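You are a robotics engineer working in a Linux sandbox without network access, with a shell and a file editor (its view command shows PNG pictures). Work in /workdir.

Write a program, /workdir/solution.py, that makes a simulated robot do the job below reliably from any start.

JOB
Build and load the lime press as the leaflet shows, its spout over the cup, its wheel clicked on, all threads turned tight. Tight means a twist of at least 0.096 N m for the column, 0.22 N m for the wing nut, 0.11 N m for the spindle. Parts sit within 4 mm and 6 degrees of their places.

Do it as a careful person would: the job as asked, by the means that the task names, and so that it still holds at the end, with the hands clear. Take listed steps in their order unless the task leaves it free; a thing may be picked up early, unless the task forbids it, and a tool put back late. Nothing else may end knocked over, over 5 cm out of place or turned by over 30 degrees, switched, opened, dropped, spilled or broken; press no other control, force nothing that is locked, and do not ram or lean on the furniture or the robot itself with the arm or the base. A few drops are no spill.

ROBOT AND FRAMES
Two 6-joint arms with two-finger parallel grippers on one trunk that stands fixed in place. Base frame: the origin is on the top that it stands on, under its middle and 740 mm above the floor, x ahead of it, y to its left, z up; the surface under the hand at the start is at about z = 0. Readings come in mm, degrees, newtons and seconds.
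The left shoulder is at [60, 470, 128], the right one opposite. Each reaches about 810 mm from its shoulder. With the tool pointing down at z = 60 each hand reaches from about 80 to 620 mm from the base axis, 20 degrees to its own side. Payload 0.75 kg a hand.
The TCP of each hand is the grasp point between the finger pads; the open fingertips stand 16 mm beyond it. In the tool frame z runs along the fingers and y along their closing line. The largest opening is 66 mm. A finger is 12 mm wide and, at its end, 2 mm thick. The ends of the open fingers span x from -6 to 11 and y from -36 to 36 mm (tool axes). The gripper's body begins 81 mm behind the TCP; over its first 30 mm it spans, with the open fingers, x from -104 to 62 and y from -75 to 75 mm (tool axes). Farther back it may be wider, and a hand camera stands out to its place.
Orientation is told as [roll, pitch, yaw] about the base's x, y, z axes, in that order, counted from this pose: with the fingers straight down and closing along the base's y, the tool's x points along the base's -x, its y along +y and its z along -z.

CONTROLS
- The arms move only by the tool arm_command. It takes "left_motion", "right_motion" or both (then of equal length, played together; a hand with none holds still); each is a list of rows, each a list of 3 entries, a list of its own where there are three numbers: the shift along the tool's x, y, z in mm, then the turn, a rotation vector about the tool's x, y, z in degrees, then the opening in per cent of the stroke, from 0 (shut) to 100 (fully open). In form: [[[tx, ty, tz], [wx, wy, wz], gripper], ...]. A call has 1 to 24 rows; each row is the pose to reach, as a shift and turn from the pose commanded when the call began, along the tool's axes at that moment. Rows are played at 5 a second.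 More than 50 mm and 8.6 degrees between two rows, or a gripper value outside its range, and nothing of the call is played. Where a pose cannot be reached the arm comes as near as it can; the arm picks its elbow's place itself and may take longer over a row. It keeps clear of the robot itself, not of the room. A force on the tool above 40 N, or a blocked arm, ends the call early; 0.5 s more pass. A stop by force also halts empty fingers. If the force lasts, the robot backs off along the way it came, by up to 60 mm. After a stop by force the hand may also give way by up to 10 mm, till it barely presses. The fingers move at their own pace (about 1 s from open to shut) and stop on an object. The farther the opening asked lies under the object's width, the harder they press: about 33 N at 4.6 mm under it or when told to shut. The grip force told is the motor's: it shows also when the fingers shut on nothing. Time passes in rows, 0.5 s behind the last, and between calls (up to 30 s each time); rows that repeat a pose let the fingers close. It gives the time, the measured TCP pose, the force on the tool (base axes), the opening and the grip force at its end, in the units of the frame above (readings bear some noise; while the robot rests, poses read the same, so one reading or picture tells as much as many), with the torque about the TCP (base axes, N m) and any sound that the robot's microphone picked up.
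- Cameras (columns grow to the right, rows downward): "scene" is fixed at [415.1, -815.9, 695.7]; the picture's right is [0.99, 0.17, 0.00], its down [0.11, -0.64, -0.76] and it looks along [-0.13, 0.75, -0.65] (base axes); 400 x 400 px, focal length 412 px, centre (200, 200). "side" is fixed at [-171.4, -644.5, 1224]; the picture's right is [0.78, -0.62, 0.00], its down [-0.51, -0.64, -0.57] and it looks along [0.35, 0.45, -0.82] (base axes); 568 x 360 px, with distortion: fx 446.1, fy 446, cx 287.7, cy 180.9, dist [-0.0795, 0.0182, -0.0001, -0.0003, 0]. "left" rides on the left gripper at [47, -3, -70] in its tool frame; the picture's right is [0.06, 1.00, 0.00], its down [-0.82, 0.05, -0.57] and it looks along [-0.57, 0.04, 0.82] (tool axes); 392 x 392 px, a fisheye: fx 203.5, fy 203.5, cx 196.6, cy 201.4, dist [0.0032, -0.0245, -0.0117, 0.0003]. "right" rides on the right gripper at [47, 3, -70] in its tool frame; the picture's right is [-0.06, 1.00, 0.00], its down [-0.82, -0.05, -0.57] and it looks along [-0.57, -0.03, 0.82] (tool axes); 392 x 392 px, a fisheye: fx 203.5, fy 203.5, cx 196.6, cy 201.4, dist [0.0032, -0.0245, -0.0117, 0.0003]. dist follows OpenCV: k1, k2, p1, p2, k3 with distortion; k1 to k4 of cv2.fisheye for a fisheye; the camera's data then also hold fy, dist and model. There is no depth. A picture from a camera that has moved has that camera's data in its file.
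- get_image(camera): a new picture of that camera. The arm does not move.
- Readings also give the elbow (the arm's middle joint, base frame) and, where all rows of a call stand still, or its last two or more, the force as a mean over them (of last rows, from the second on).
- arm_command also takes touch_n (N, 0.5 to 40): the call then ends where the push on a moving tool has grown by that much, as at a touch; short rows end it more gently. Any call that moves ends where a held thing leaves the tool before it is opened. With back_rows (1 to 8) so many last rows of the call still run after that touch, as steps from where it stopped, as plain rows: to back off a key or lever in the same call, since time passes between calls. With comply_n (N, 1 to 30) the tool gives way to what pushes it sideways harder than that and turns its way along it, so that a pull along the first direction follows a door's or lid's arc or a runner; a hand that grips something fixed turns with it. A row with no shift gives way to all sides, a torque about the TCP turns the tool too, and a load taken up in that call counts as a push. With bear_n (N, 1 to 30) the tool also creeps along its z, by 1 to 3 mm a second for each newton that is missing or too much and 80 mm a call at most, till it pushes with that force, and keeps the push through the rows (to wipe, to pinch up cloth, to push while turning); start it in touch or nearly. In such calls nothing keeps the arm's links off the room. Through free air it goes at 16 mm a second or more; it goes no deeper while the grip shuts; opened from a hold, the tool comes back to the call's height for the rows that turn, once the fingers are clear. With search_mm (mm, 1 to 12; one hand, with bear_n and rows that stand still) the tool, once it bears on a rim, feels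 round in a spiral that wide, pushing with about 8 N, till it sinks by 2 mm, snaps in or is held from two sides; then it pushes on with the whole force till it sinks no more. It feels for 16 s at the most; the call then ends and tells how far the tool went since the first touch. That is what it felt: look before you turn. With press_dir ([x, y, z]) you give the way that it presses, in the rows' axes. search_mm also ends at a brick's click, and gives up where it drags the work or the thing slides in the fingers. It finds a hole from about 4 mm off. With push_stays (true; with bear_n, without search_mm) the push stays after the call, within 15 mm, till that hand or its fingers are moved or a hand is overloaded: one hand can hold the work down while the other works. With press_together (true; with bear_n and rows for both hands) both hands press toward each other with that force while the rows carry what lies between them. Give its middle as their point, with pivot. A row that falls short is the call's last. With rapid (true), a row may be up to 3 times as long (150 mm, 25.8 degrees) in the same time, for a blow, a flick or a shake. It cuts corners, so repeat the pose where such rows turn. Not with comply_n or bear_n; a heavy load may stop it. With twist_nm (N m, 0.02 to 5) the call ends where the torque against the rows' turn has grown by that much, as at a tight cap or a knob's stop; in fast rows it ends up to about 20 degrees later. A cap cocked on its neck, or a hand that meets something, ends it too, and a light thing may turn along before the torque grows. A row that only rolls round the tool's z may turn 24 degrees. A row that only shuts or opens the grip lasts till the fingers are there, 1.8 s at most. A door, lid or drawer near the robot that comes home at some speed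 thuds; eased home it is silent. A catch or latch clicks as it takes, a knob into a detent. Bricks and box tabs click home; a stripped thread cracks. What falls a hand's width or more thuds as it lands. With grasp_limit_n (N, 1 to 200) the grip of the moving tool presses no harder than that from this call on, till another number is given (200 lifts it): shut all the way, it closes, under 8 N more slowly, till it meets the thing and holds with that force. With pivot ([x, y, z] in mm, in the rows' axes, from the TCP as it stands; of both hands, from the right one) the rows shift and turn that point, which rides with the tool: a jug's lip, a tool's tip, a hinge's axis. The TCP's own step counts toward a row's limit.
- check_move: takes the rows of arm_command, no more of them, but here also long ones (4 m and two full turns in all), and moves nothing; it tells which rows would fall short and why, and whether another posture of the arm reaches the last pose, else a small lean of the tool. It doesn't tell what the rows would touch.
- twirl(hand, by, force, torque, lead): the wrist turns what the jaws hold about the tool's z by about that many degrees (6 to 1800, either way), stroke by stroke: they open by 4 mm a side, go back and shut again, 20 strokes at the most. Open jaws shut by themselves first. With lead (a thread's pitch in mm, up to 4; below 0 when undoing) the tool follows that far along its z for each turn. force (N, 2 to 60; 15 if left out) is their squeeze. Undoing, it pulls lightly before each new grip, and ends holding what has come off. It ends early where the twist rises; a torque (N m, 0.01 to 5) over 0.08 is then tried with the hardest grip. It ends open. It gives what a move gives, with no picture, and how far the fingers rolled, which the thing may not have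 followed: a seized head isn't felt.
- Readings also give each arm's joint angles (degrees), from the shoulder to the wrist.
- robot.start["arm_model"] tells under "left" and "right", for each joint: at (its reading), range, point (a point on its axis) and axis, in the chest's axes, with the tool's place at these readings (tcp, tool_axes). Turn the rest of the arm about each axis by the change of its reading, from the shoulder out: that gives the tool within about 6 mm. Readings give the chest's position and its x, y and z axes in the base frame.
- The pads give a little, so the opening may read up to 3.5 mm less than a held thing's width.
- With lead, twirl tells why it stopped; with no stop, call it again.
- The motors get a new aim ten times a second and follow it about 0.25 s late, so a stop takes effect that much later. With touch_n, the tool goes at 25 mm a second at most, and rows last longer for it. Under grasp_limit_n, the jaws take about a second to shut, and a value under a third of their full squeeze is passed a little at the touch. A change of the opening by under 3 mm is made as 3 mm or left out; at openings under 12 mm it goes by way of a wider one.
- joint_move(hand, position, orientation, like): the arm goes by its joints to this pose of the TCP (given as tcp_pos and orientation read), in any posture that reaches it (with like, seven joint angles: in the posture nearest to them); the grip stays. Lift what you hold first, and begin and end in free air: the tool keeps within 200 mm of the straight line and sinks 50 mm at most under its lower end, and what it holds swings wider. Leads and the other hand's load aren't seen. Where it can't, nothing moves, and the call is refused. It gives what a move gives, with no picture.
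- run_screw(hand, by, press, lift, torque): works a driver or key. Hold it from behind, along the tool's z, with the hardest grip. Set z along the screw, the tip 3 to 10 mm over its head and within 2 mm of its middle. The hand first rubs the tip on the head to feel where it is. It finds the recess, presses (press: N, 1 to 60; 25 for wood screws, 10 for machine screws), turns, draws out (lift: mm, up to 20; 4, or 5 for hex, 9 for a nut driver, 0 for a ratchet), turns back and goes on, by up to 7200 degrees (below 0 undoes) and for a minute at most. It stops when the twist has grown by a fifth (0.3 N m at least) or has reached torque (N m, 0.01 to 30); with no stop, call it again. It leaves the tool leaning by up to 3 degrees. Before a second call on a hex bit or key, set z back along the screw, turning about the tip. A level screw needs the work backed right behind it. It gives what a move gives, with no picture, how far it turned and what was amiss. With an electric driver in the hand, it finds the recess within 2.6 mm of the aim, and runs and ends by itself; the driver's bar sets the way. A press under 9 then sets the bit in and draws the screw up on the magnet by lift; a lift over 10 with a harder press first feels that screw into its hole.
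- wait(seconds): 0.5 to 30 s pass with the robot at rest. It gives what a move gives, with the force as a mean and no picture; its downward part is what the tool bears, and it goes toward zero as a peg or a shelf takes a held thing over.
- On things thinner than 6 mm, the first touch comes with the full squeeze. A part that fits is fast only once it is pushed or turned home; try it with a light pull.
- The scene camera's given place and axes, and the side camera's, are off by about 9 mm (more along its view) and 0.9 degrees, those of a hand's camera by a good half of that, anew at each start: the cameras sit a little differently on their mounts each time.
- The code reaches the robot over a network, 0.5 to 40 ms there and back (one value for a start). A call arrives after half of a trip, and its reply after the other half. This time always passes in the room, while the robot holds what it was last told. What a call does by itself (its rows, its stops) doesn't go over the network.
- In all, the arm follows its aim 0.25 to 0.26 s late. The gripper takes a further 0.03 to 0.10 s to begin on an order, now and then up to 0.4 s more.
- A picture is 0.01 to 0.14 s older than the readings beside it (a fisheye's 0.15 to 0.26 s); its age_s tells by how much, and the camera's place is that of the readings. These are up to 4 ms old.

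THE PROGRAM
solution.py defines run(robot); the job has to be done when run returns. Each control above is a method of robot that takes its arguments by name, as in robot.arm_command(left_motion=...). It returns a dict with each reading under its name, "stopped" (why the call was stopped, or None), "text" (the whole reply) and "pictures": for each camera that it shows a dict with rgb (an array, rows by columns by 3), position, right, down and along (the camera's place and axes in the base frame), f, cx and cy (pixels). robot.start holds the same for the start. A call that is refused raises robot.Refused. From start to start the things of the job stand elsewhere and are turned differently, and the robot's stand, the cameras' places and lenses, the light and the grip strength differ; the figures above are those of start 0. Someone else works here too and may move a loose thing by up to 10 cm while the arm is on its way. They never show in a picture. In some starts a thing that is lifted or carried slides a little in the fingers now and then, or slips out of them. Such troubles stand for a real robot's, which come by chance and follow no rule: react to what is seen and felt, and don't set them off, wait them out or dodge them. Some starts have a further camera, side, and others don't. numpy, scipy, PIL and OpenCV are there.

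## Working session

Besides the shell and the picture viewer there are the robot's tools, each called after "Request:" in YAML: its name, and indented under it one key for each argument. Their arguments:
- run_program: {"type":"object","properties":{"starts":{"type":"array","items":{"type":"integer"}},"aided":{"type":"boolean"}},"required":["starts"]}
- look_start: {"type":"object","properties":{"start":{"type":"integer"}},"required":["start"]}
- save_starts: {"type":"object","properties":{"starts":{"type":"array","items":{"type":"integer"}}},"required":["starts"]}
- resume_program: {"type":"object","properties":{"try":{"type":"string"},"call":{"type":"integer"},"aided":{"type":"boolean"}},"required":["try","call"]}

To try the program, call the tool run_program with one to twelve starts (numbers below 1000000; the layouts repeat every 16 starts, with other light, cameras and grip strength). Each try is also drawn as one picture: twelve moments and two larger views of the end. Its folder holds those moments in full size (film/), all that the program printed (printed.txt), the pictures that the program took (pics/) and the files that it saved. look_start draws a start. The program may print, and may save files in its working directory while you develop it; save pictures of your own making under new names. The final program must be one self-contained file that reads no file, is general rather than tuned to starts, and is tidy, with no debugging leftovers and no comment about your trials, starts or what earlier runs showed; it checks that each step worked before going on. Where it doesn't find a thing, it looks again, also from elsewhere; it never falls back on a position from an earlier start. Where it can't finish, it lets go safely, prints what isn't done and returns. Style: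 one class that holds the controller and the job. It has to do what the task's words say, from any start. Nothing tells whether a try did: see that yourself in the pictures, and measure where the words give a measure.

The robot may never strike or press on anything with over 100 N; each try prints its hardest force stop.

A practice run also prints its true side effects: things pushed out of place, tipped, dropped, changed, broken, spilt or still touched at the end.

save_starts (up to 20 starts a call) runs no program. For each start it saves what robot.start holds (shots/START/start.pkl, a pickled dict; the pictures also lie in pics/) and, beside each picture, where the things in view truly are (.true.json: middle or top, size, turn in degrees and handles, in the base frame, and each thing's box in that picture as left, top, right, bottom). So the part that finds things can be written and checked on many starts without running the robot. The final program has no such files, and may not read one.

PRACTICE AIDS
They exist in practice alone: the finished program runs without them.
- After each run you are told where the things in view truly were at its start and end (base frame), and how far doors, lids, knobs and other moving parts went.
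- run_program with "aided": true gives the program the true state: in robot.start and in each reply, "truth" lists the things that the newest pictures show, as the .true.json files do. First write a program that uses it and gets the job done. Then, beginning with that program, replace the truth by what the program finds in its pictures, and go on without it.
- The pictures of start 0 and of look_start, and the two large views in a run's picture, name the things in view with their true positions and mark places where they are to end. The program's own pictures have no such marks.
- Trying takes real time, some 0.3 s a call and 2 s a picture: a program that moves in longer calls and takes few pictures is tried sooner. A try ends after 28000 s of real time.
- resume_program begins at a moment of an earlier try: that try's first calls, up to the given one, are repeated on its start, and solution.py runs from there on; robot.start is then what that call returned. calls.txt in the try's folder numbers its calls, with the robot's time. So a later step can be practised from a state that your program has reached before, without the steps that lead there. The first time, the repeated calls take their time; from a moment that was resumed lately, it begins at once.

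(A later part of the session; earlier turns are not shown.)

```bash
cd /workdir; cat src/c_parts.py src/d_search.py
```

```text
# ---------------------------------------------------------------- the parts (origin under the middle)

def shape(*solids, rims=(), hollow=None, cue=None, mark=None, faint=False, period=0, lies=(), tips=0, rests=()):
    """hollow: radius, floor and top of a well. cue: the material that shows on the solid mark (or on all).

    faint: on the bare table it has the table's colour. period: the turn about z after which it looks the same, 0 if round.
    lies: the tilts at which it rests when toppled. tips: a tilt from which it still rights itself.
    rests: for bright steel, the tilts and heights of its middle at which it can lie on the table and the boards.
    """
    height, solids[0].hollow = max(body.high[2] for body in solids), hollow
    return Data(solids=solids, rims=rims, hollow=hollow, cue=cue, marks=[mark] if mark else solids, faint=faint,
                period=period, lies=lies, tips=tips, rests=rests, height=height, middle=Z * height / 2)


def wing(side):
    rim = ((7.5, 1), (13.3, 3.2), (19.5, 11.5), (18.6, 17.8), (15.2, 20.6), (10.5, 18), (7.3, 10))
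    return solid([[side * x, y, z] for x, z in rim for y in (-1.6, 1.6)])


PLATE_TOP, RING_AT, PRESS_AT, STUD_SPAN, STUD_TOP = 18.0, -45.1, 22.9, 70.0, 34.0
LIME_ROOM, SURELY_IN = 4.6, 5.2
PEDESTAL = cylinder(30, PLATE_TOP, 60, (PRESS_AT, 0))
STUDS = [cylinder(3.7, PLATE_TOP, STUD_TOP, (PRESS_AT, side * STUD_SPAN)) for side in (1, -1)]
PLATE = box((-76.6, 76.6), (-99.1, 99.1), (10.6, PLATE_TOP))
BASE = shape(box((-78, 78), (-100, 100), (0, PLATE_TOP)), PEDESTAL, cylinder(27, PLATE_TOP, 25, (RING_AT, 0)), *STUDS)
LEAFLET = shape(solid([[x, y, z] for x, z in ((182, 0), (332, 260), (420, 0), (420, 260)) for y in (-232, 228)]))
TRAY = shape(box((-135, 135), (-120, 120), (0, 10)), box((81.6, 120.4), (-79.4, -40.6), (10, 41)),
             *(box((8, 52), (y - 4, y + 4), (10, 22)) for y in (-45, 45)),
             *(cylinder(4, 10, 25, (x, 88)) for x in (-95, -35)), cue="tray")
TABLE = box((-900, 900), (-900, 900), (-50, 0))
MAST = [cylinder(62, 0, 10), cylinder(60, 10, 45), cylinder(28, 45, 700)]
COLUMN_PLACES = np.array([[100.0, 85.0, 10.0], [100.0, 25.0, 10.0]])
BOARD = shape(box((-135, 135), (-120, 120), (0, 10)), cue="white")

SHAPES = {
    "cup": shape(cylinder(21.9, 0, 36), rims=[circle(21.9, 36), circle(18.9, 36), circle(21.9, 0)], cue="blue",
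                 mark=cylinder(21, 20, 36), lies=(90, 180), tips=28),
    "pan": shape(cylinder(41.9, 8.3, 27), cylinder(33, 0, 8.3), box((38, 59.5), (-6.2, 6.2), (11, 18.6)),
                 rims=[circle(41.5, 27)], hollow=(41.1, 11.2, 27), cue="grey", period=360),
    "disc": shape(cylinder(25.3, 1.5, 8), rims=[circle(4.6, 8)], cue="black"),
    "basket": shape(cylinder(29.2, 0, 62), rims=[circle(28.8, 62), circle(28.8, 0)], hollow=(27.6, 0, 62), cue="grey",
                    mark=cylinder(29, 45, 62), faint=True, lies=(90,), tips=22),
    "lime": shape(cylinder(22.6, 0, 12), rims=[circle(20.7, 12)], cue="green"),
    "plunger": shape(cylinder(25.3, 0.5, 10), cylinder(8.7, 10, 56), rims=[circle(8.7, 56), circle(25.3, 0.5)],
                     cue="wood", mark=cylinder(25, 6, 14), faint=True, lies=(110,), tips=34),
    "column": shape(cylinder(9.6, 0, 138.5), cylinder(3.9, 138.5, 167), rims=[circle(9.6, 138.5)], cue="steel",
                    mark=cylinder(9.6, 136, 144), lies=(90,), rests=((90, 9.6), (90, 19.6), (85, 15), (95, 15))),
    "crossbar": shape(box((-88, 88), (-15, 15), (0, 12)), cylinder(11.9, 12, 18), cue="red", period=180,
                      rims=[circle(6.7, 18), *(circle(4.4, 12, (x, 0)) for x in (-STUD_SPAN, STUD_SPAN))]),
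    "washer": shape(cylinder(11, 0, 3), rims=[circle(4.85, 3)], cue="steel"),
    "nut": shape(cylinder(7.8, 0, 9.6), wing(1), wing(-1), cue="brass", period=180, lies=(90, 119), tips=40),
    "spindle": shape(cylinder(5.8, 0, 50), cylinder(14, 50, 66), cylinder(5.6, 66, 78), cue="steel", lies=(81,),
                     rests=((81, 12), (81, 22), (69, 19), (93.5, 15.3))),
    "wheel": shape(solid(circle(28, 0), circle(28, 17), circle(26.3, 20), circle(22, 22)), cue="black"),
}
TOP_RIMS = {"washer": ((11, 3),), "nut": ((7.8, 9.6), (4.2, 9.6)), "spindle": ((14, 66), (5.6, 78))}


def crossbar_with(fitted):
    """The crossbar on the columns' studs, with the round bodies of parts on it, each given as kind and place."""
    studs = [(side * STUD_SPAN, 0) for side in (1, -1)]
    solids = [*SHAPES["crossbar"].solids, *(cylinder(3.9, 12, 28.5, at) for at in studs)]
    rims = [circle(6.7, 18), circle(11.9, 18), *(circle(3.6, 28.5, at) for at in studs),
            np.array([[-88.0, -15, 12], [88, -15, 12], [88, 15, 12], [-88, 15, 12]])]
    for kind, at in fitted:
        solids += [solid(body.corners + at) for body in SHAPES[kind].solids[:1 if kind == "nut" else None]]
        rims += [circle(radius, z) + at for radius, z in TOP_RIMS[kind]]
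    return shape(*solids, rims=rims)


PAD = np.array([3.0, 0.0, 16.5])
ANY_SPIN, LEANS = range(0, 360, 15), (0, 10, -10, 20, -20, 30, -30, 38, 46)


def grips(point, width, depth, squeeze=200, spins=ANY_SPIN, leans=LEANS, gap=16, cost=0, side=0, low=False):
    """Tool poses in a part's axes that hold it at a point, with the fingertips reaching depth beyond it.

    With a side of 90 or -90 the fingers close along the part's own axis. A low grip needs the tips on the floor.
    """
    return [Data(tool=pose(point - axes @ (PAD - Z * depth), axes), point=point, lean=lean, width=width, squeeze=squeeze,
                 depth=depth, low=low, side=side, opening=min(OPEN, width + gap), cost=cost + 0.25 * abs(lean))
            for spin in spins for lean in leans for axes in [turn(X * side) @ tool_axes(spin, lean)]]


GRIPS = {
    "cup": (grips(Z * 27, 43.8, 11, squeeze=9)
            + grips(Z * 18, 43.8, 8, squeeze=9, leans=(56, 68, 135, 146, -56, -68, -135, -146), cost=30)),
    "pan": [grip for at in range(50, 320, 20)
            for grip in grips(turn(Z * at) @ [41.2, 0, 22], 1.6, 6, spins=(at + 90, at - 90), leans=LEANS[:7], gap=20)],
    "disc": grips(Z * 5.5, 50.6, 4, gap=12, leans=LEANS[:8]),
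    "basket": grips(Z * 50, 58.4, 11, squeeze=20) + grips(Z * 35, 58.4, 9, squeeze=20, leans=(54, 66, -54, -66), cost=30),
    "lime": grips(Z * 9, 45.2, 4, squeeze=5, leans=LEANS[:8]),
    "plunger": grips(Z * 49, 17.4, 8) + grips(Z * 34, 17.4, 6, leans=(68, 78, 88, -68, -78, -88), cost=30),
    "column": grips(Z * 126, 19.2, 13, leans=LEANS + (56, 64, 75, -48, -56, -64)),
    "crossbar": grips(Z * 6.5, 30, 6, spins=(0, 180)),
    "washer": grips(Z * 1.5, 22, 3.5, low=True),
    "nut": (grips(Z * 5.5, 15.6, 4, spins=(0, 180))
            + grips(Z * 13, 39, 4.5, spins=(90, 270), leans=LEANS + (56,), gap=12)
            + grips(Z * 13, 39, 4.5, spins=(90, 270), leans=(75, 90, -75, -90), gap=12, cost=40)
            + [grip for side in (90, -90)
               for grip in grips(Z * 4.8, 9.6, -1, spins=(0, 180), leans=range(-45, 46, 15), gap=12, side=side)]),
    "spindle": (grips(Z * 58, 28, 8, leans=LEANS + (48, 56, -48, -56, -64)) + grips(Z * 58, 28, 8, leans=(64, 75), cost=15)
                + grips(Z * 38, 11.6, 4, leans=(64, 75, 90), gap=12, cost=40)),
    "wheel": grips(Z * 12, 56, 8),
}


def base_edges(eye):
    """The edges at which the base's red falls off: round the plate, at the ring and at the studs."""
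    plate = line_edges(hull(PLATE.corners, eye), PLATE.centre, eye, spacing=0.018)
    pieces = [plate[(np.abs(plate[:, 0, 0]) < 68) | (np.abs(plate[:, 0, 1]) < 90)]]
    out = circle(1, 0)
    along, near = np.cross(Z, out), out @ (eye - X * RING_AT) > 25
    for radius, side in ((24.0, -1), (26.7, 1)):
        points = X * RING_AT + out * radius + Z * (PLATE_TOP + 7.3 * (near == (side < 0)))[:, None]
        pieces.append(np.stack([points, points + 0.3 * along, points + 0.3 * side * out], 1))
    for stud in STUDS:
        edges = line_edges(hull(stud.corners, eye), stud.centre, eye)
        pieces.append(np.stack([edges[:, 0], edges[:, 1], 2 * edges[:, 0] - edges[:, 2]], 1))
    edges = np.vstack(pieces)
    return edges[~hidden(edges[:, 0], eye, PEDESTAL)]


# ---------------------------------------------------------------- room that the hand needs

def lattice(xs, ys, zs, spacing=16):
    axes = [np.linspace(low, high, int((high - low) / spacing) + 2) for low, high in (xs, ys, zs)]
    points = np.array(list(itertools.product(*axes)))
    return points[((points == points.min(0)) | (points == points.max(0))).any(1)]


HAND_POINTS = np.vstack([lattice((-42, 24), (-76, 76), (-110, -76)), lattice((-104, -42), (-24, 24), (-145, -84)),
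                         lattice((30, 62), (-12, 12), (-96, -70)), lattice((-30, 30), (-30, 30), (-200, -125), 25)])
FINGER_POINTS = np.vstack([lattice((back, front), (0, thick), (z, z + 0.01), 10)[::2] for z, back, front, thick in (
    (16.5, -1, 9, 2), (8, -4, 10, 4), (0, -7, 11, 7), (-12, -14, 12, 11), (-25, -22, 14, 14), (-40, -31, 17, 17),
    (-56, -40, 20, 19))])


def finger_points(width):
    right = FINGER_POINTS + Y * width / 2
    return np.vstack([right, right * [1, -1, 1]])


def surface_points(solids):
    points = []
    for body in solids:
        corners = body.corners[::max(1, len(body.corners) // 20)]
        for edge in ConvexHull(corners).simplices[:, :2]:
            a, b = corners[edge]
            points.append(np.linspace(a, b, int(norm(a - b) / 14) + 2))
    return np.unique(np.round(np.vstack(points), 1), axis=0)


def distance_to(obstacles, points):
    """The least distance of the points from any of these (frame, solids), at most 60 mm."""
    least = 60.0
    for frame, solids in obstacles:
        local = (points - frame[:3, 3]) @ frame[:3, :3]
        for body in solids:
            near = local[((local > body.low - least) & (local < body.high + least)).all(1)]
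            if len(near):
                gaps = (near @ body.faces[:, :3].T + body.faces[:, 3]).max(1)
                if body.hollow:
                    radius, floor, _ = body.hollow
                    gaps = np.maximum(gaps, np.minimum(radius - np.hypot(*near[:, :2].T), near[:, 2] - floor))
                least = min(least, gaps.min())
            if least < 0:
                return least
    return least


def distance_to_link(points, a, b):
    along = np.clip((points - a) @ (b - a) / norm(b - a) ** 2, 0, 1)
    return np.linalg.norm(points - a - along[:, None] * (b - a), axis=1).min()


def site(position, entry, step=2.0, release=0.0, yaw=0, sink=3.5, push=9.0, on=None, high=False, play=0.0,
         slack=(3.5, 4, 4, 5, 4)):
    """A seat in the base's axes, entered at the height entry; the hand lets go at the height release.

    The hand aims up to push past the entry. The load is in when it has sunk by sink under the rim; else it is tried a step aside.
    on: the loose part that it lies in. high: it is on the crossbar. play: how far a part can lie off its middle.
    slack: how far a part may be seen aside, above, below, tilted and turned, and still count as seated.
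    """
    return Data(at=pose(position, turn(Z * yaw)), entry=entry, step=step, release=release, sink=sink, push=push, on=on,
                play=play, slack=np.array(slack, float), high=high)


# How a threaded part is held (height on it, depth of the fingertips, shift along the pads, width, the widths that
# tell a good hold, opening, squeeze), its pitch, the rise of torque that tells the end of its thread and the torque,
# over the wrist's friction, that is tight.
THREADS = {
    "column": Data(height=126, depth=13, shift=0, width=19.2, held=(17, 21), opening=31, squeeze=16, pitch=1.25,
                   notice=0.06, tight=0.12),
    "nut": Data(height=6, depth=7, shift=1.5, width=15.6, held=(13.8, 16.2), opening=44, squeeze=200, pitch=1.25,
                notice=0.07, tight=0.31),
    "spindle": Data(height=58, depth=8, shift=0, width=28, held=(25.5, 31.5), opening=44, squeeze=14, pitch=5,
                    notice=0.08, tight=0.19),
}


# ---------------------------------------------------------------- finding parts in pictures

def ramp(values, low, high):
    return np.clip((values - low) / (high - low), 0, 1)


def white_of(views):
    """The colour of a white-grey surface in a camera's pictures, from its least warm bright pixels."""
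    colours = np.log(np.vstack([view.rgb[view.blocked == 0] for view in views]) + 4.0)
    level = np.percentile(colours[:, 1], 75)
    colours = colours[(colours[:, 1] > np.median(colours[:, 1])) & (colours.max(1) < np.log(250))]
    warmth = colours[:, 0] - colours[:, 2]
    white = np.median(colours[warmth <= np.percentile(warmth, 8)], 0)
    return np.clip(white - white[1], [-0.08, 0, -0.2], [0.13, 0, 0.05]) + level


def cue_image(view, cue):
    """How much each pixel looks like a material."""
    logs = np.log(cv2.GaussianBlur(view.rgb.astype(np.float32), (0, 0), 0.6) + 4) - view.arm.white.astype(np.float32)
    light = logs[..., 1]
    red, blue = logs[..., 0] - light, logs[..., 2] - light
    neutral = ramp(red - blue, 0.4, 0.24) * ramp(blue - red, 0.4, 0.25)
    brown = ramp(red - blue, 0.3, 0.45) * ramp(red + blue, 0.25, 0.15) * ramp(red, 0.05, 0.15)
    return dict(blue=ramp(blue - red, 0.2, 0.45), green=ramp(red, 0.06, -0.03) * ramp(blue, -0.2, -0.45),
                red=ramp(red + blue, 0.2, 0.45), brass=ramp(blue + 0.3 * red, -0.38, -0.6) * ramp(red, -0.02, 0.05),
                black=neutral * ramp(light, -0.55, -0.9), steel=neutral * ramp(light, -1.5, -1.1),
                grey=neutral * ramp(light, -0.05, -0.3) * ramp(light, -1.5, -1.1),
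                white=neutral * ramp(light, -0.4, -0.15), wood=brown * ramp(light, 0.0, -0.2) * ramp(red + blue, -0.04, -0.1),
                tray=brown * ramp(red + blue, -0.09, -0.04) * ramp(light, -0.05, -0.25))[cue]


GRID_STEP = 2.0
GRID = np.stack(np.meshgrid(np.arange(-60, 640, GRID_STEP), np.arange(-600, 600, GRID_STEP), indexing="ij"), -1)


def plan_view(views, cue, height, window=np.s_[:]):
    """A cue on a level plane, as all views together show it, and how well each place is seen."""
    points = np.dstack([GRID[window], np.full(GRID[window].shape[:2], float(height))])
    total, seen = 0.0, 0.0
    for view in views:
        pixels, ray = project(view, points), view.camera[:3, 3] - points
        distance = np.linalg.norm(ray, axis=2)
        weight = (sample(view.blocked, pixels, 1) == 0) * ramp(ray[..., 2] / distance, 0.4, 1) ** 2 * (300 / distance) ** 2
        total, seen = total + weight * sample(cue_image(view, cue), pixels), seen + weight
    return (total / (seen + 1e-3)).astype(np.float32), seen


def clear_sight(points, eye, obstacles):
    """Whether each point can be seen from the eye past these (frame, solids)."""
    clear = np.ones(len(points), bool)
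    for frame, solids in obstacles:
        local, start = (points - frame[:3, 3]) @ frame[:3, :3], (eye - frame[:3, 3]) @ frame[:3, :3]
        low, high = np.minimum(local.min(0, initial=1e4), start), np.maximum(local.max(0, initial=-1e4), start)
        for body in solids:
< truncated lines 258-307 >
...ample(field, project(view, edges[:, 0] + shifts[:, None])) * inward).sum((1, 2))


def search_base(frame, views):
    """The frame at which the base's edges meet most red edges, up to 110 mm and 36 degrees from an earlier one."""
    steps, yaws = np.arange(-111, 112, 3.0), np.arange(-36, 37, 3.0)
    shifts = np.array(list(itertools.product(steps, steps, [0])))
    scores = np.zeros((len(yaws), len(shifts)))
    for view in views:
        field = slope_field(cv2.GaussianBlur(red_image(view.rgb), (0, 0), 1.2)) * (view.blocked == 0)[..., None]
        for yaw, score in zip(yaws, scores):
            guess = frame @ pose(rotation=turn(Z * yaw))
            score += slopes_met(view, field, place(guess, base_edges(place(inverse(guess), view.camera[:3, 3]))[::2]), shifts)
    yaw, shift = np.unravel_index(scores.argmax(), scores.shape)
    return moved(frame @ pose(rotation=turn(Z * yaws[yaw])), shifts[shift])


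def best_shifts(form, guesses, views, span, hiding=(), count=3):
    """The frames near the guesses at which a shape's outline meets most edges; span is the range in x, y, z."""
    axes = [np.arange(-(half // 1.5), half // 1.5 + 1) * 1.5 for half in span]
    shifts = np.array(list(itertools.product(*axes)))
    scores = np.zeros((len(guesses), len(shifts)))
    for view in views:
        eye, field = view.camera[:3, 3], edge_field(view.image) * (view.blocked == 0)[..., None]
        for guess, score in zip(guesses, scores):
            edges = place(guess, outline(form, place(inverse(guess), eye), spacing=0.016))
            edges = edges[clear_sight(edges[:, 0], eye, hiding)]
            score += edges_met(view, field, edges, shifts) / (len(edges) + 20)
    found = []
    for _ in range(count):
        guess, shift = np.unravel_index(scores.argmax(), scores.shape)
        found.append(moved(guesses[guess], shifts[shift]))
        scores[guess, np.linalg.norm(shifts - shifts[shift], axis=1) < 3.5] = -np.inf
    return found


def refit(form, guesses, views, span, tilt, hiding=(), wobble=0.12):
    """The best fit of a shape near any of the guesses; tilt is how far these may be turned out of level."""
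    doubt = (2, 2, min(2.0, span[2] + 0.5), tilt, tilt, 6)
    fits = [fit_part(form, frame, views, doubt, (4, 2.5, 2) if tilt < 2 else (6, 4, 2.5, 2), wobble, hiding)
            for frame in best_shifts(form, guesses, views, span, hiding, 3 if len(guesses) == 1 else 6)]
    return max(fits, key=lambda result: result.support)


def aim_spout(form, frame, views, hiding=()):
    """Fits the pan anew after turning it so that its spout meets most edges."""
    guesses = [frame @ pose(rotation=turn(Z * yaw)) for yaw in np.arange(0, 360, 1.5)]
    scores = np.zeros(len(guesses))
    for view in views:
        field = edge_field(view.image) * (view.blocked == 0)[..., None]
        for index, guess in enumerate(guesses):
            eye = place(inverse(guess), view.camera[:3, 3])
            edges = line_edges(hull(form.solids[2].corners, eye), form.solids[2].centre, eye, spacing=0.006)
            edges = place(guess, edges[~hidden(edges[:, 0], eye, form.solids[0])])
            scores[index] += edges_met(view, field, edges, np.zeros((1, 3)))[0] - 0.1 * len(edges)
    best = guesses[np.argmax(scores + 0.5 * (np.roll(scores, 1) + np.roll(scores, -1)))]
    return fit_part(form, best, views, (1, 1, 0.5, 0.3, 0.3, 2), (2.5, 2), hiding=hiding)


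def lying_steel(form, frame, views, floors, hiding=(), span=13.5, yaws=range(0, 360, 8)):
    """The pose of a steel part on its side, found by its grey bands; floors are what it may lie on."""
    fields = [slope_field(grey_image(view.rgb)) * (view.blocked == 0)[..., None] for view in views]

    def match(guess, shifts):
        total = 0.0
        for view, field in zip(views, fields):
            eye = view.camera[:3, 3]
            edges = place(guess, gleam(form, place(inverse(guess), eye), guess[2, :3], 0.016))
            edges = edges[clear_sight(edges[:, 0], eye, hiding)]
            total += slopes_met(view, field, edges, shifts) / (len(edges) + 10)
        return total / len(views)

    steps = np.arange(-span, span + 1, 1.5)
    shifts, fits = np.array(list(itertools.product(steps, steps, [0]))), []
    for tilt, height in form.rests:
        middle = np.r_[place(frame, form.middle)[:2], height]
        guesses = [pose(middle - axes @ form.middle, axes) for yaw in yaws for axes in [turn(Z * yaw) @ turn(Y * tilt)]]
        scores = np.array([match(guess, shifts) for guess in guesses])
        guess, shift = np.unravel_index(scores.argmax(), scores.shape)
        result = fit_part(form, moved(guesses[guess], shifts[shift]), views, (2, 2, 0.7, 0.7, 0.7, 5), (4, 2.5, 2), hiding=hiding)
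        points = place(result.frame, surface_points(form.solids))
        along = (points - result.frame[:3, 3]) @ result.frame[:3, 2] / form.height
        gaps = [abs(distance_to(floors, points[end])) for end in (along < 0.5, along > 0.5)]
        result.support = match(result.frame, np.zeros((1, 3)))[0] - 0.15 - 0.1 * ramp(max(gaps), 2, 5)
        fits.append(result)
    return max(fits, key=lambda result: result.support)


def levelled(form, frame):
    axes = turn(Z * heading(frame[:3, 0])) @ turn(X * 180 * (frame[2, 2] < 0))
    return pose(place(frame, form.middle) - axes @ form.middle, axes)


def spun(form, frame):
    """A frame at all those turns about its axis that are hard to tell from afar."""
    return [frame @ pose(rotation=turn(Z * yaw)) for yaw in range(0, 180 if form.cue == "brass" else 1, 15)]


def rest_near(form, frame, views, floors, hiding=(), span=9):
    """The pose in which a loose part rests, found anew round an earlier estimate."""
    middle, axis = place(frame, form.middle), frame[:3, 2]
    if abs(axis[2]) < 0.6 and form.rests:
        return lying_steel(form, frame, views, floors, hiding)
    if abs(axis[2]) < 0.6:
        even = swung(frame, middle, turn_vector(turn_onto(frame[:3, 0], unit(frame[:3, 0] * [1, 1, 0])))) if form.period else frame
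        guesses = [swung(swung(even, middle, axis * roll), middle, Z * yaw)
                   for roll in ((-17, 0, 17) if form.period else (0,)) for yaw in range(0, 360, 15)]
        rough = best_shifts(form, guesses, views, (4.5, 4.5, 3), hiding, 4)
        return refit(form, rough + [frame], views, (span, span, 4.5), 6, hiding)
    if form.height > 100:
        return refit(form, [pose(middle - form.middle)], views, (span + 4, span + 4, 1.5), 0.4, hiding)
    level = levelled(form, frame)
    result = refit(form, [frame] + spun(form, level), views, (span, span, 6), 6, hiding)
    if result.support < 0.6:
        tipped = [swung(level, middle, turn(Z * side) @ X * 15) for side in range(0, 360, 45)]
        result = max(result, refit(form, tipped, views, (span + 4, span + 4, 7.5), 6, hiding), key=lambda each: each.support)
    flat = refit(form, [levelled(form, result.frame)], views, (3, 3, 3), 0.4, hiding)
    if flat.support > 0.9 * result.support:
        result = flat
    return aim_spout(form, result.frame, views, hiding) if form.period == 360 else result


def evidence(result):
    return (result.support - 0.3) * result.count


def rest_anyhow(form, point, views, floors, hiding):
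    """The likeliest of all poses in which a part can come to rest on a floor near a point of it."""
    fits = []
    for tilt in (0, *form.lies):
        yaws = range(0, (360 if tilt % 180 else form.period) or 1, 15)
        guesses = [pose(point, turn(Z * yaw)) @ resting(form, tilt) for yaw in yaws]
        fits.append(rest_near(form, best_shifts(form, guesses, views, (12, 12, 1.5), hiding, 1)[0], views, floors, hiding, 4.5))
    return max(fits, key=evidence)


def colour_match(form, frame, views):
    """How much of a shape's own material the views show inside its outline."""
    values = []
    for view in views:
        inside = paint(np.zeros_like(view.blocked), view.lens, inverse(view.camera) @ frame, form.marks)
        values.append(cue_image(view, form.cue)[(inside > 0) & (view.blocked == 0)])
    values = np.hstack(values)
    return float(values.mean()) if len(values) else 0.0


def find_patch(views, cue, height, closing, free=lambda point: True):
    """The frame of the largest oblong of a material, with x along its long side."""
    window = np.s_[::2, ::2]
    patch = (plan_view(views, cue, height, window)[0] > 0.45).astype(np.uint8)
    patch = cv2.morphologyEx(patch, cv2.MORPH_OPEN, np.ones((3, 3), np.uint8))
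    patch = cv2.morphologyEx(patch, cv2.MORPH_CLOSE, np.ones((closing, closing), np.uint8))
    patch = cv2.morphologyEx(patch, cv2.MORPH_OPEN, np.ones((11, 11), np.uint8))
    count, labels = cv2.connectedComponents(patch)
    patches = [GRID[window][labels == label] for label in range(1, count)]
    patches = [points for points in patches if len(points) > 1000 and free(np.r_[points.mean(0), height])]
    if not patches:
        return None
    points = max(patches, key=len)
    centre, size, yaw = cv2.minAreaRect(points.astype(np.float32))
    return pose([*centre, 0], turn(Z * (yaw + 90 * (size[0] < size[1]))))


def resting(form, tilt):
    """The shape on a floor at height 0, its middle over the origin; when tilted its top points along x."""
    axes = turn(Y * tilt) @ turn(Z * 90 * (tilt % 180 > 0))
    low = min((body.corners @ axes[2]).min() for body in form.solids)
    return pose(-axes @ form.middle * [1, 1, 0] - Z * low, axes)


def laid(form, frame, point, yaw):
    """A frame turned to a yaw and set to rest on a level floor, its middle over the point and any wings level."""
    lying, axes = abs(frame[2, 2]) < 0.6, frame[:3, :3]
    axes = turn(Z * (yaw - heading(axes[:, 2 if lying else 0]))) @ axes
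    axes = turn_onto(axes[:, 2], turn(Z * yaw) @ turn(Y * (form.lies[0] if lying else 0)) @ Z) @ axes
    if form.period:
        axes = turn_onto(axes[:, 0], unit(axes[:, 0] * [1, 1, 0])) @ axes
    low = min((body.corners @ axes[2]).min() for body in form.solids)
    return pose(point - axes @ form.middle * [1, 1, 0] - Z * low, axes)


def likely_places(form, views, tilts, levels):
    """Poses at which the shape's material stands out from its surroundings, as (contrast, frame)."""
    found = []
    for tilt, floor in itertools.product(tilts, levels):
        rest = resting(form, tilt)
        marks = [place(rest, body.corners) for body in (form.solids if tilt else form.marks)]
        plan, seen = plan_view(views, form.cue, floor + np.vstack(marks)[:, 2].mean() + 2)
        period = 360 if tilt % 180 else form.period
        yaws = np.arange(0, period, 15) if period else [0]
        half = int(np.abs(np.vstack(marks)[:, :2]).max() / GRID_STEP) + 8
        scores = []
        for yaw in yaws:
            inside = np.zeros((2 * half + 1,) * 2, np.uint8)
            for mark in marks:
                cells = (mark @ turn(Z * yaw).T)[:, 1::-1] / GRID_STEP + half
                cv2.fillConvexPoly(inside, cv2.convexHull(np.round(cells * 4).astype(np.int32)), 1, shift=2)
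            around = grown(inside, 5) - grown(inside, 1)
            scores.append(cv2.filter2D(plan, -1, inside / inside.sum() - around / around.sum(), borderType=cv2.BORDER_REPLICATE))
        score = np.max(scores, 0) * (seen > 0.15)
        for _ in range(14):
            cell = np.unravel_index(score.argmax(), score.shape)
            if score[cell] > 0.1:
                yaw = yaws[np.argmax([each[cell] for each in scores])]
                found.append((score[cell], pose([*GRID[cell], floor], turn(Z * yaw)) @ rest))
            cv2.circle(score, (int(cell[1]), int(cell[0])), int(0.6 * half), 0, -1)
    return sorted(found, key=lambda entry: -entry[0])


def best_views(form, frame, views, count):
    """Those views that show most of a shape, and largest."""
    def worth(view):
        points = place(frame, np.vstack([body.corners for body in form.marks]))
        free = (sample(view.blocked, project(view, points), 1) == 0).mean()
        return free ** 2 / norm(points.mean(0) - view.camera[:3, 3]) if free > 0.4 else 0
    return [view for view in sorted(views, key=worth, reverse=True)[:count] if worth(view) > 0]


def masked(view, known):
    """A view with these (frame, solids) left out."""
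    cover = np.zeros_like(view.blocked)
    for frame, solids in known:
        paint(cover, view.lens, inverse(view.camera) @ frame, solids)
    return Data(**{**vars(view), "blocked": view.blocked | grown(cover, 2)})


def outlined_places(form, views, floor_under):
    """Poses on the table and the boards at which a shape's outline meets most edges, the best match first."""
    steps, found = np.arange(-27, 28, 3.0), []
    shifts = np.array(list(itertools.product(steps, steps, [0])))
    fields = {id(view): edge_field(view.image) * (view.blocked == 0)[..., None] for view in views}
    for x, y in itertools.product(range(0, 620, 55), range(-550, 551, 55)):
        point = np.array([x, y, floor_under([x, y])], float)
        showing = [view for view in best_views(form, pose(point), views, 3) if norm(view.camera[:3, 3] - point) < 480]
        for tilt in (0, *form.lies) if showing else ():
            guesses = [pose(point, turn(Z * yaw)) @ resting(form, tilt) for yaw in range(0, 360 if tilt else 1, 20)]
            scores = np.zeros((len(guesses), len(shifts)))
            for view, (guess, score) in itertools.product(showing, zip(guesses, scores)):
                edges = place(guess, outline(form, place(inverse(guess), view.camera[:3, 3]), spacing=0.022))
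                score += edges_met(view, fields[id(view)], edges, shifts) / (len(edges) + 10) / max(2, len(showing))
            guess, shift = np.unravel_index(scores.argmax(), scores.shape)
            found.append((scores.max() * (0.8 if tilt else 1), moved(guesses[guess], shifts[shift])))
    frames = []
    for _, frame in sorted(found, key=lambda entry: -entry[0])[:30]:
        if all(norm(place(frame - other, form.middle)) > 20 for other in frames):
            frames.append(frame)
    return frames


def sightings(form, views, tilts, levels, free, floors):
    """Poses at free places that show both the material and the outline of a shape, the best match first."""
    found = []
    places = [entry for entry in likely_places(form, views, tilts, levels) if free(place(entry[1], form.middle))]
    for contrast, frame in places[:8]:
        showing = best_views(form, frame, views, 3)
        if not showing:
            continue
        if form.rests and abs(frame[2, 2]) < 0.6:
            yaws = heading(frame[:3, 2]) + np.array([-10, 0, 10, 170, 180, 190])
            result = lying_steel(form, frame, showing, floors, span=15, yaws=yaws)
        else:
            result = refit(form, [frame], showing, (9, 9, 7.5), 2 if form.height > 100 else 7, wobble=0.25)
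        if free(place(result.frame, form.middle)):
            found.append((contrast + 1.5 * result.support, result.frame))
    return [frame for _, frame in sorted(found, key=lambda entry: -entry[0])]
```

```bash
cd /workdir; sed -n 48,112p src/d_search.py; cat src/m_motion.py
```

```text
def clear_sight(points, eye, obstacles):
    """Whether each point can be seen from the eye past these (frame, solids)."""
    clear = np.ones(len(points), bool)
    for frame, solids in obstacles:
        local, start = (points - frame[:3, 3]) @ frame[:3, :3], (eye - frame[:3, 3]) @ frame[:3, :3]
        low, high = np.minimum(local.min(0, initial=1e4), start), np.maximum(local.max(0, initial=-1e4), start)
        for body in solids:
            if (body.high > low).all() and (body.low < high).all():
                past = ~hidden(local + 2 * unit(start - local), start, body)
                if body.hollow:
                    radius, floor, top = body.hollow
                    at_top = local + (start - local) * ((top - local[:, 2]) / (start[2] - local[:, 2]))[:, None]
                    past |= (np.hypot(*at_top[:, :2].T) < radius) & (np.hypot(*local[:, :2].T) < radius) & (local[:, 2] > floor - 3)
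                clear &= past
    return clear


def fit_part(form, guess, views, doubt, reaches, wobble=0.12, hiding=()):
    """Lays a shape on its edges in the views. doubt: how far the guess may be off (shift and turn)."""
    middle, gleams = place(guess, form.middle), form.rests and abs(guess[2, 2]) < 0.5
    hiding = [(inverse(guess) @ frame, solids) for frame, solids in hiding]

    def frame_of(x):
        return moved(swung(guess, middle, x[3:6]), x[:3])

    def frames_of(x):
        frame = frame_of(x)
        return [pose(rotation=turn([*x[6 + 2 * index:][:2], 0])) @ inverse(view.camera) @ frame
                for index, view in enumerate(views)]

    def edges(eye):
        found = gleam(form, eye, guess[2, :3]) if gleams else outline(form, eye)
        clear = clear_sight(found[:, 0], eye, hiding)
        return found[clear] if clear.any() else found

    sights = [Data(lens=view.lens, image=grey_image(view.rgb) if gleams else view.image, blocked=view.blocked, edges=edges)
              for view in views]
    information = np.eye(6 + 2 * len(views)) / (wobble if len(views) > 1 else 0.01) ** 2
    information[:6, :6] = np.diag(np.asarray(doubt, float) ** -2) if np.ndim(doubt) == 1 else np.linalg.inv(doubt)
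    result = fit(sights, frames_of, information, reaches)
    result.frame, result.doubt = frame_of(result.x), np.linalg.inv(result.information)[:6, :6]
    return result


def edges_met(view, field, edges, shifts):
    """How well edge samples, moved by each of the shifts, meet the edges of a view."""
    along = unit(project(view, edges[:, 1]) - project(view, edges[:, 0]))
    direction = np.c_[along[:, 1] ** 2 - along[:, 0] ** 2, -2 * along[:, 0] * along[:, 1]]
    return (sample(field, project(view, edges[:, 0] + shifts[:, None])) * direction).sum((1, 2))


def slopes_met(view, field, edges, shifts):
    """How well a view rises inward at edge samples that are moved by each of the shifts."""
    at = project(view, edges)
    inward = unit(at[:, 1] - at[:, 0])[:, ::-1] * [1, -1]
    inward *= np.sign(((at[:, 2] - at[:, 0]) * inward).sum(1, keepdims=True))
    return (sample(field, project(view, edges[:, 0] + shifts[:, None])) * inward).sum((1, 2))


def search_base(frame, views):
    """The frame at which the base's edges meet most red edges, up to 110 mm and 36 degrees from an earlier one."""
    steps, yaws = np.arange(-111, 112, 3.0), np.arange(-36, 37, 3.0)
    shifts = np.array(list(itertools.product(steps, steps, [0])))


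class Trouble(Exception):
    """A step has not come out as it should."""


class Missing(Trouble):
    """A part is nowhere to be seen."""


ARM_DOUBT = np.array([1.2, 0.7, 0.7, 2, 2, 2, 4, 4, 5, 0.5, 0.5, 0.5])
POSTURE_DOUBT = 0.1
STOCK = ("crossbar", "column", "column", "cup", "lime", "lime", "plunger", "wheel", "disc", "pan", "basket", "nut", "nut",
         "washer", "washer", "spindle")


class LimePress:
    def __init__(self, robot):
        self.robot = robot
        self.reply = robot.start
        self.arms = {}
        for index, hand in enumerate(HANDS):
            picture = robot.start["pictures"][hand]
            left, _, right = np.linalg.svd(np.array([picture[key] for key in ("right", "down", "along")]).T)
            self.arms[hand] = Data(
                name=hand, side=1 - 2 * index, errors=slice(12 * index, 12 * index + 12),
                shoulder=np.round(robot.start["chest position"]) + robot.start["arm_model"][hand]["point"][1],
                lens=Data(f=picture["f"], centre=np.array([picture["cx"], picture["cy"]]), dist=picture["dist"]),
                mount=inverse(self.read_pose(hand)) @ pose(picture["position"], left @ right),
                play=np.zeros(6), white=None, local=np.zeros(6), opening=OPEN, load=None, hold=None, grip=None)
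        self.errors = np.zeros(27)
        self.doubt = np.diag(np.r_[ARM_DOUBT, ARM_DOUBT, 15, 15, 4] ** 2)
        self.base_guess = self.busy = None
        self.drift = np.eye(4)
        self.clicked = self.started = False
        self.boards, self.parts = {}, []

    # ------------------------------------------------------------ where the arms are

    def read_pose(self, hand):
        roll, pitch, yaw = self.reply[hand + "_orientation"]
        return pose(self.reply[hand + "_tcp_pos"], turn(Z * yaw) @ turn(Y * pitch) @ turn(X * roll) @ DOWN)

    def read_joints(self, arm):
        return joints_for(arm.shoulder, self.read_pose(arm.name))

    def offsets(self, arm):
        return self.errors[arm.errors][:6] + arm.local

    def joints(self, arm):
        return self.read_joints(arm) + self.offsets(arm)

    def tool(self, arm):
        return forward(arm.shoulder, self.joints(arm))

    def width(self, arm):
        return self.reply[arm.name + "_grip_width"]

    def base(self, errors=None):
        x, y, yaw = (self.errors if errors is None else errors)[24:]
        return nudged(self.base_guess, np.array([x, y, 0, 0, 0, yaw]))

    def press(self):
        """The frame of the base, drifted to where the last look at the crossbar has shown it."""
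        return self.drift @ self.base()

    def pressed(self, arm):
        """Whether the force on the tool is more than the joints' friction feigns."""
        return norm(self.reply[arm.name + "_ft_force"]) > 14

    # ------------------------------------------------------------ moving

    def send(self, arm, rows, **options):
        rows = [[row[:3, 3].tolist(), turn_vector(row[:3, :3]).tolist(), arm.opening / OPEN * 100] for row in rows]
        self.reply = self.robot.arm_command(**{arm.name + "_motion": rows}, **options)
        self.clicked |= any(sound in str(self.reply.get("heard")) for sound in ("snap", "click"))
        if arm.load and (self.width(arm) < arm.grip.width - 4.5 or "left the tool" in str(self.reply["stopped"])):
            self.lose(arm)
        return not self.reply["stopped"] and "out of reach" not in self.reply["text"]

    def lose(self, arm):
        """Notes that the load has fallen: back to where it came from, onto its seat or somewhere under the hand."""
        part, middle = arm.load, place(self.tool(arm) @ arm.hold, arm.load.shape.middle)
        part.hints = [frame for frame in (part.source, self.goal(part)) if norm(place(frame, part.shape.middle) - middle) < 60]
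        part.frame, part.fallen = pose([*middle[:2], 5]), True
        arm.load = arm.hold = None
        arm.play = -sag(arm.shoulder, self.read_joints(arm))
        raise Trouble(f"the {part.kind} has slipped out of the fingers")

    def run_joints(self, arm, track, contact=False, **options):
        """Follows joint angles, leading each joint by its sag and by the play that friction causes."""
        last, play = self.read_joints(arm), arm.play
        aims = [forward(arm.shoulder, last + sag(arm.shoulder, last) + play)]
        limit = 3 if options.get("rapid") else 1
        for q in np.array(track) - self.offsets(arm):
            play = play + (np.sign(q - last) * JOINT_PLAY - play) * ramp(np.abs(q - last), 0.015, 0.045)
            last, aim = q, q + sag(arm.shoulder, q) + play
            before = aims[-1]
            step = difference(forward(arm.shoulder, aim), before)
            count = int(max(norm(step[:3]) / 49, norm(step[3:]) / 8.4) / limit) + 1
            aims += [nudged(before, step * (index + 1) / count) for index in range(count)]
        for first in range(0, len(aims) - 1, 24):
            arrived = self.send(arm, [inverse(aims[first]) @ row for row in aims[first + 1:first + 25]], **options)
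            if not arrived:
                break
        now = self.read_joints(arm)
        lead = aim - now - sag(arm.shoulder, now)
        if not arrived:
            arm.play = -sag(arm.shoulder, now) if self.reply["stopped"] else np.zeros(6)
        else:
            arm.play = lead if contact or self.pressed(arm) else np.clip(lead, -1.15 * JOINT_PLAY, 1.15 * JOINT_PLAY)
        return arrived

    def paced(self, arm, joints_at, pace, ease=True):
        """Rows along a way, none longer than pace, the last ones shorter."""
        samples = [forward(arm.shoulder, joints_at(part)) for part in np.linspace(0, 1, 9)]
        steps = np.array([difference(b, a) for a, b in zip(samples, samples[1:])])
        count = 8 * max(np.linalg.norm(steps[:, :3], axis=1).max() / pace,
                        np.linalg.norm(steps[:, 3:], axis=1).max() / min(15.0, pace / 3))
        parts = list(np.linspace(0, 1, int(count) + 2)[1:])
        if ease:
            parts[-1:] = [1 - 0.4 / len(parts), 1 - 0.12 / len(parts), 1]
        return [joints_at(part) for part in parts]

    def slide(self, arm, goal, pace=20.0, **options):
        """Moves the tool on a straight line."""
        start = self.tool(arm)
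        step = difference(goal, start)
        track = self.paced(arm, lambda part: joints_for(arm.shoulder, nudged(start, step * part)), pace)
        return self.run_joints(arm, track, **options)

    def grip(self, arm, width, **options):
        arm.opening = float(np.clip(width, 0, OPEN))
        self.send(arm, [np.eye(4)], **options)

    # ------------------------------------------------------------ finding a way

    def furniture(self):
        """The mast, the boards and the base with the leaflet behind it, each as (frame, solids), its flat plate first."""
        found = [(np.eye(4), MAST)] + [(board.frame, board.shape.solids) for board in self.boards.values()]
        return found + ([] if self.base_guess is None else [(self.base(), BASE.solids + LEAFLET.solids)])

    def placed(self, without=()):
        return [(part.frame, part.shape.solids) for part in self.parts
                if part.frame is not None and not any(part is other for other in without)]

    def obstacles(self, without=()):
        return self.furniture() + self.placed(without)

    def clearance(self, arm, q, obstacles, carried):
        """The room around the hand, the forearm and the carried points (tool axes) at these joint angles."""
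        elbow, wrist, _, tool = arm_frames(arm.shoulder, q)
        points = place(tool, np.vstack([HAND_POINTS, carried]))
        forearm = np.linspace(wrist, elbow, 20) - Z * 32
        beside, above = np.linalg.norm(points[:, :2] - arm.shoulder[:2], axis=1) - 100, points[:, 2] - 80
        own = min(np.hypot(beside.clip(0), above.clip(0)).min() - 5, distance_to_link(points, arm.shoulder, elbow) - 35)
        return min(distance_to(obstacles, np.vstack([points, forearm])), points[:, 2].min(), own)

    def allowed(self, arm, tool):
        """Asks the robot whether it lets the arm come so near to its own body."""
        if norm((tool[:3, 3] - arm.shoulder)[:2]) > 330:
            return True
        q = joints_for(arm.shoulder, tool) - self.offsets(arm)
        row = inverse(self.read_pose(arm.name)) @ forward(arm.shoulder, q + sag(arm.shoulder, q))
        rows = [[row[:3, 3].tolist(), turn_vector(row[:3, :3]).tolist(), 100]]
        return "no clear posture" not in self.robot.check_move(**{arm.name + "_motion": rows})["text"]

    def carried_points(self, arm):
        points = finger_points(self.width(arm))
        return np.vstack([points, place(arm.hold, surface_points(arm.load.shape.solids))]) if arm.load else points

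    def raised(self, arm, frame, height, pull):
        """Joint angles for a pose lifted to a height and pulled towards the shoulder, as far as the reach demands."""
        inward = unit((arm.shoulder - frame[:3, 3]) * [1, 1, 0])
        pull = min(pull, max(0.0, norm((arm.shoulder - frame[:3, 3])[:2]) - 280))
        frame = moved(frame, Z * max(0.0, height - frame[2, 3]) + inward * pull)
        for _ in range(20):
            if norm(frame[:3, 3] - HAND_LENGTH * frame[:3, 2] - arm.shoulder) < 597:
                break
            frame = moved(frame, inward * 8)
        return np.clip(joints_for(arm.shoulder, frame), *JOINT_LIMITS)

    def span(self, arm, a, b):
        """The length of the way between two postures."""
        return max(norm(forward(arm.shoulder, a)[:3, 3] - forward(arm.shoulder, b)[:3, 3]), 2.5 * np.abs(a - b).max())

    def find_route(self, arm, goal):
        """The postures along the shortest arch that leaves room all round; if none does, the best one is bent until it does."""
        obstacles, carried = self.obstacles([arm.load]), self.carried_points(arm)
        ends = [self.joints(arm), joints_for(arm.shoulder, goal)]
        frames = [forward(arm.shoulder, q) for q in ends]
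        wanted = [min(30.0, self.clearance(arm, q, obstacles, carried)) - 1.5 for q in ends]

        def spans(route):
            return [self.span(arm, a, b) for a, b in zip(route, route[1:])]

        def cost_of(route, bound):
            total = cost = sum(spans(route))
            for a, b, span, gone in zip(route, route[1:], spans(route), np.cumsum([0] + spans(route))):
                count = int(span / 14) + 1
                for part in (np.arange(count) + 0.5) / count:
                    if cost >= bound:
                        return cost
                    at = gone + part * span
                    need = min(30.0, wanted[0] + 0.15 * at, wanted[1] + 0.15 * (total - at))
                    room = self.clearance(arm, a + part * (b - a), obstacles, carried)
                    cost += 0.5 * max(0.0, need - room) ** 2 + 3000 * (room < min(4.0, need))
            return cost

        arches = [[ends[0], *(self.raised(arm, frame, height, pull) for frame in frames), ends[1]] for pull in (0, 70, 160)
                  for height in min(frame[2, 3] for frame in frames) + np.array([20, 50, 90, 130, 180, 240])]
        routes, best, least = sorted([ends] + arches, key=lambda route: sum(spans(route))), None, np.inf
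        chance = np.random.default_rng(int(self.reply["time"]))
        for index in range(300):
            if index < len(routes):
                route = routes[index]
            elif least > sum(spans(best)) + 400:
                bends = best[1:-1] or ends
                route = [ends[0], *(np.clip(q + chance.normal(0, chance.choice([0, 3, 8]), 6), *JOINT_LIMITS) for q in bends), ends[1]]
            else:
                break
            cost = cost_of(route, least)
            if cost < least:
                best, least = route, cost
        if least > 3000:
            raise Trouble(f"the {arm.name} arm finds no free way")
        return best

    def travel(self, arm, goal, pace=48.0):
        """Takes the hand to a pose, round all that is in the way."""
        if self.busy not in (None, arm):
            self.park(self.busy)
        self.busy, arm.local = arm, np.zeros(6)
        route, track = self.find_route(arm, goal), []
        for a, b in zip(route, route[1:]):
            if b is route[-1] or self.span(arm, a, b) > 1:
                track += self.paced(arm, lambda part: a + part * (b - a), pace, ease=b is route[-1])
        if not self.run_joints(arm, track, rapid=True) and norm(self.tool(arm)[:3, 3] - goal[:3, 3]) > 12:
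            raise Trouble(f"the {arm.name} arm has been stopped on its way")

    def facing(self, arm, azimuth, radius, height, lean=0.0, roll=0.0):
        """A pose given from the arm's shoulder, with the azimuth counted towards the other arm."""
        yaw = -arm.side * azimuth
        position = arm.shoulder * [1, 1, 0] + turn(Z * yaw) @ [radius, 0, height]
        return pose(position, tool_axes(yaw + roll, lean))

    def park(self, arm):
        self.travel(arm, self.facing(arm, 10, 270, 230))
        self.busy = None
```

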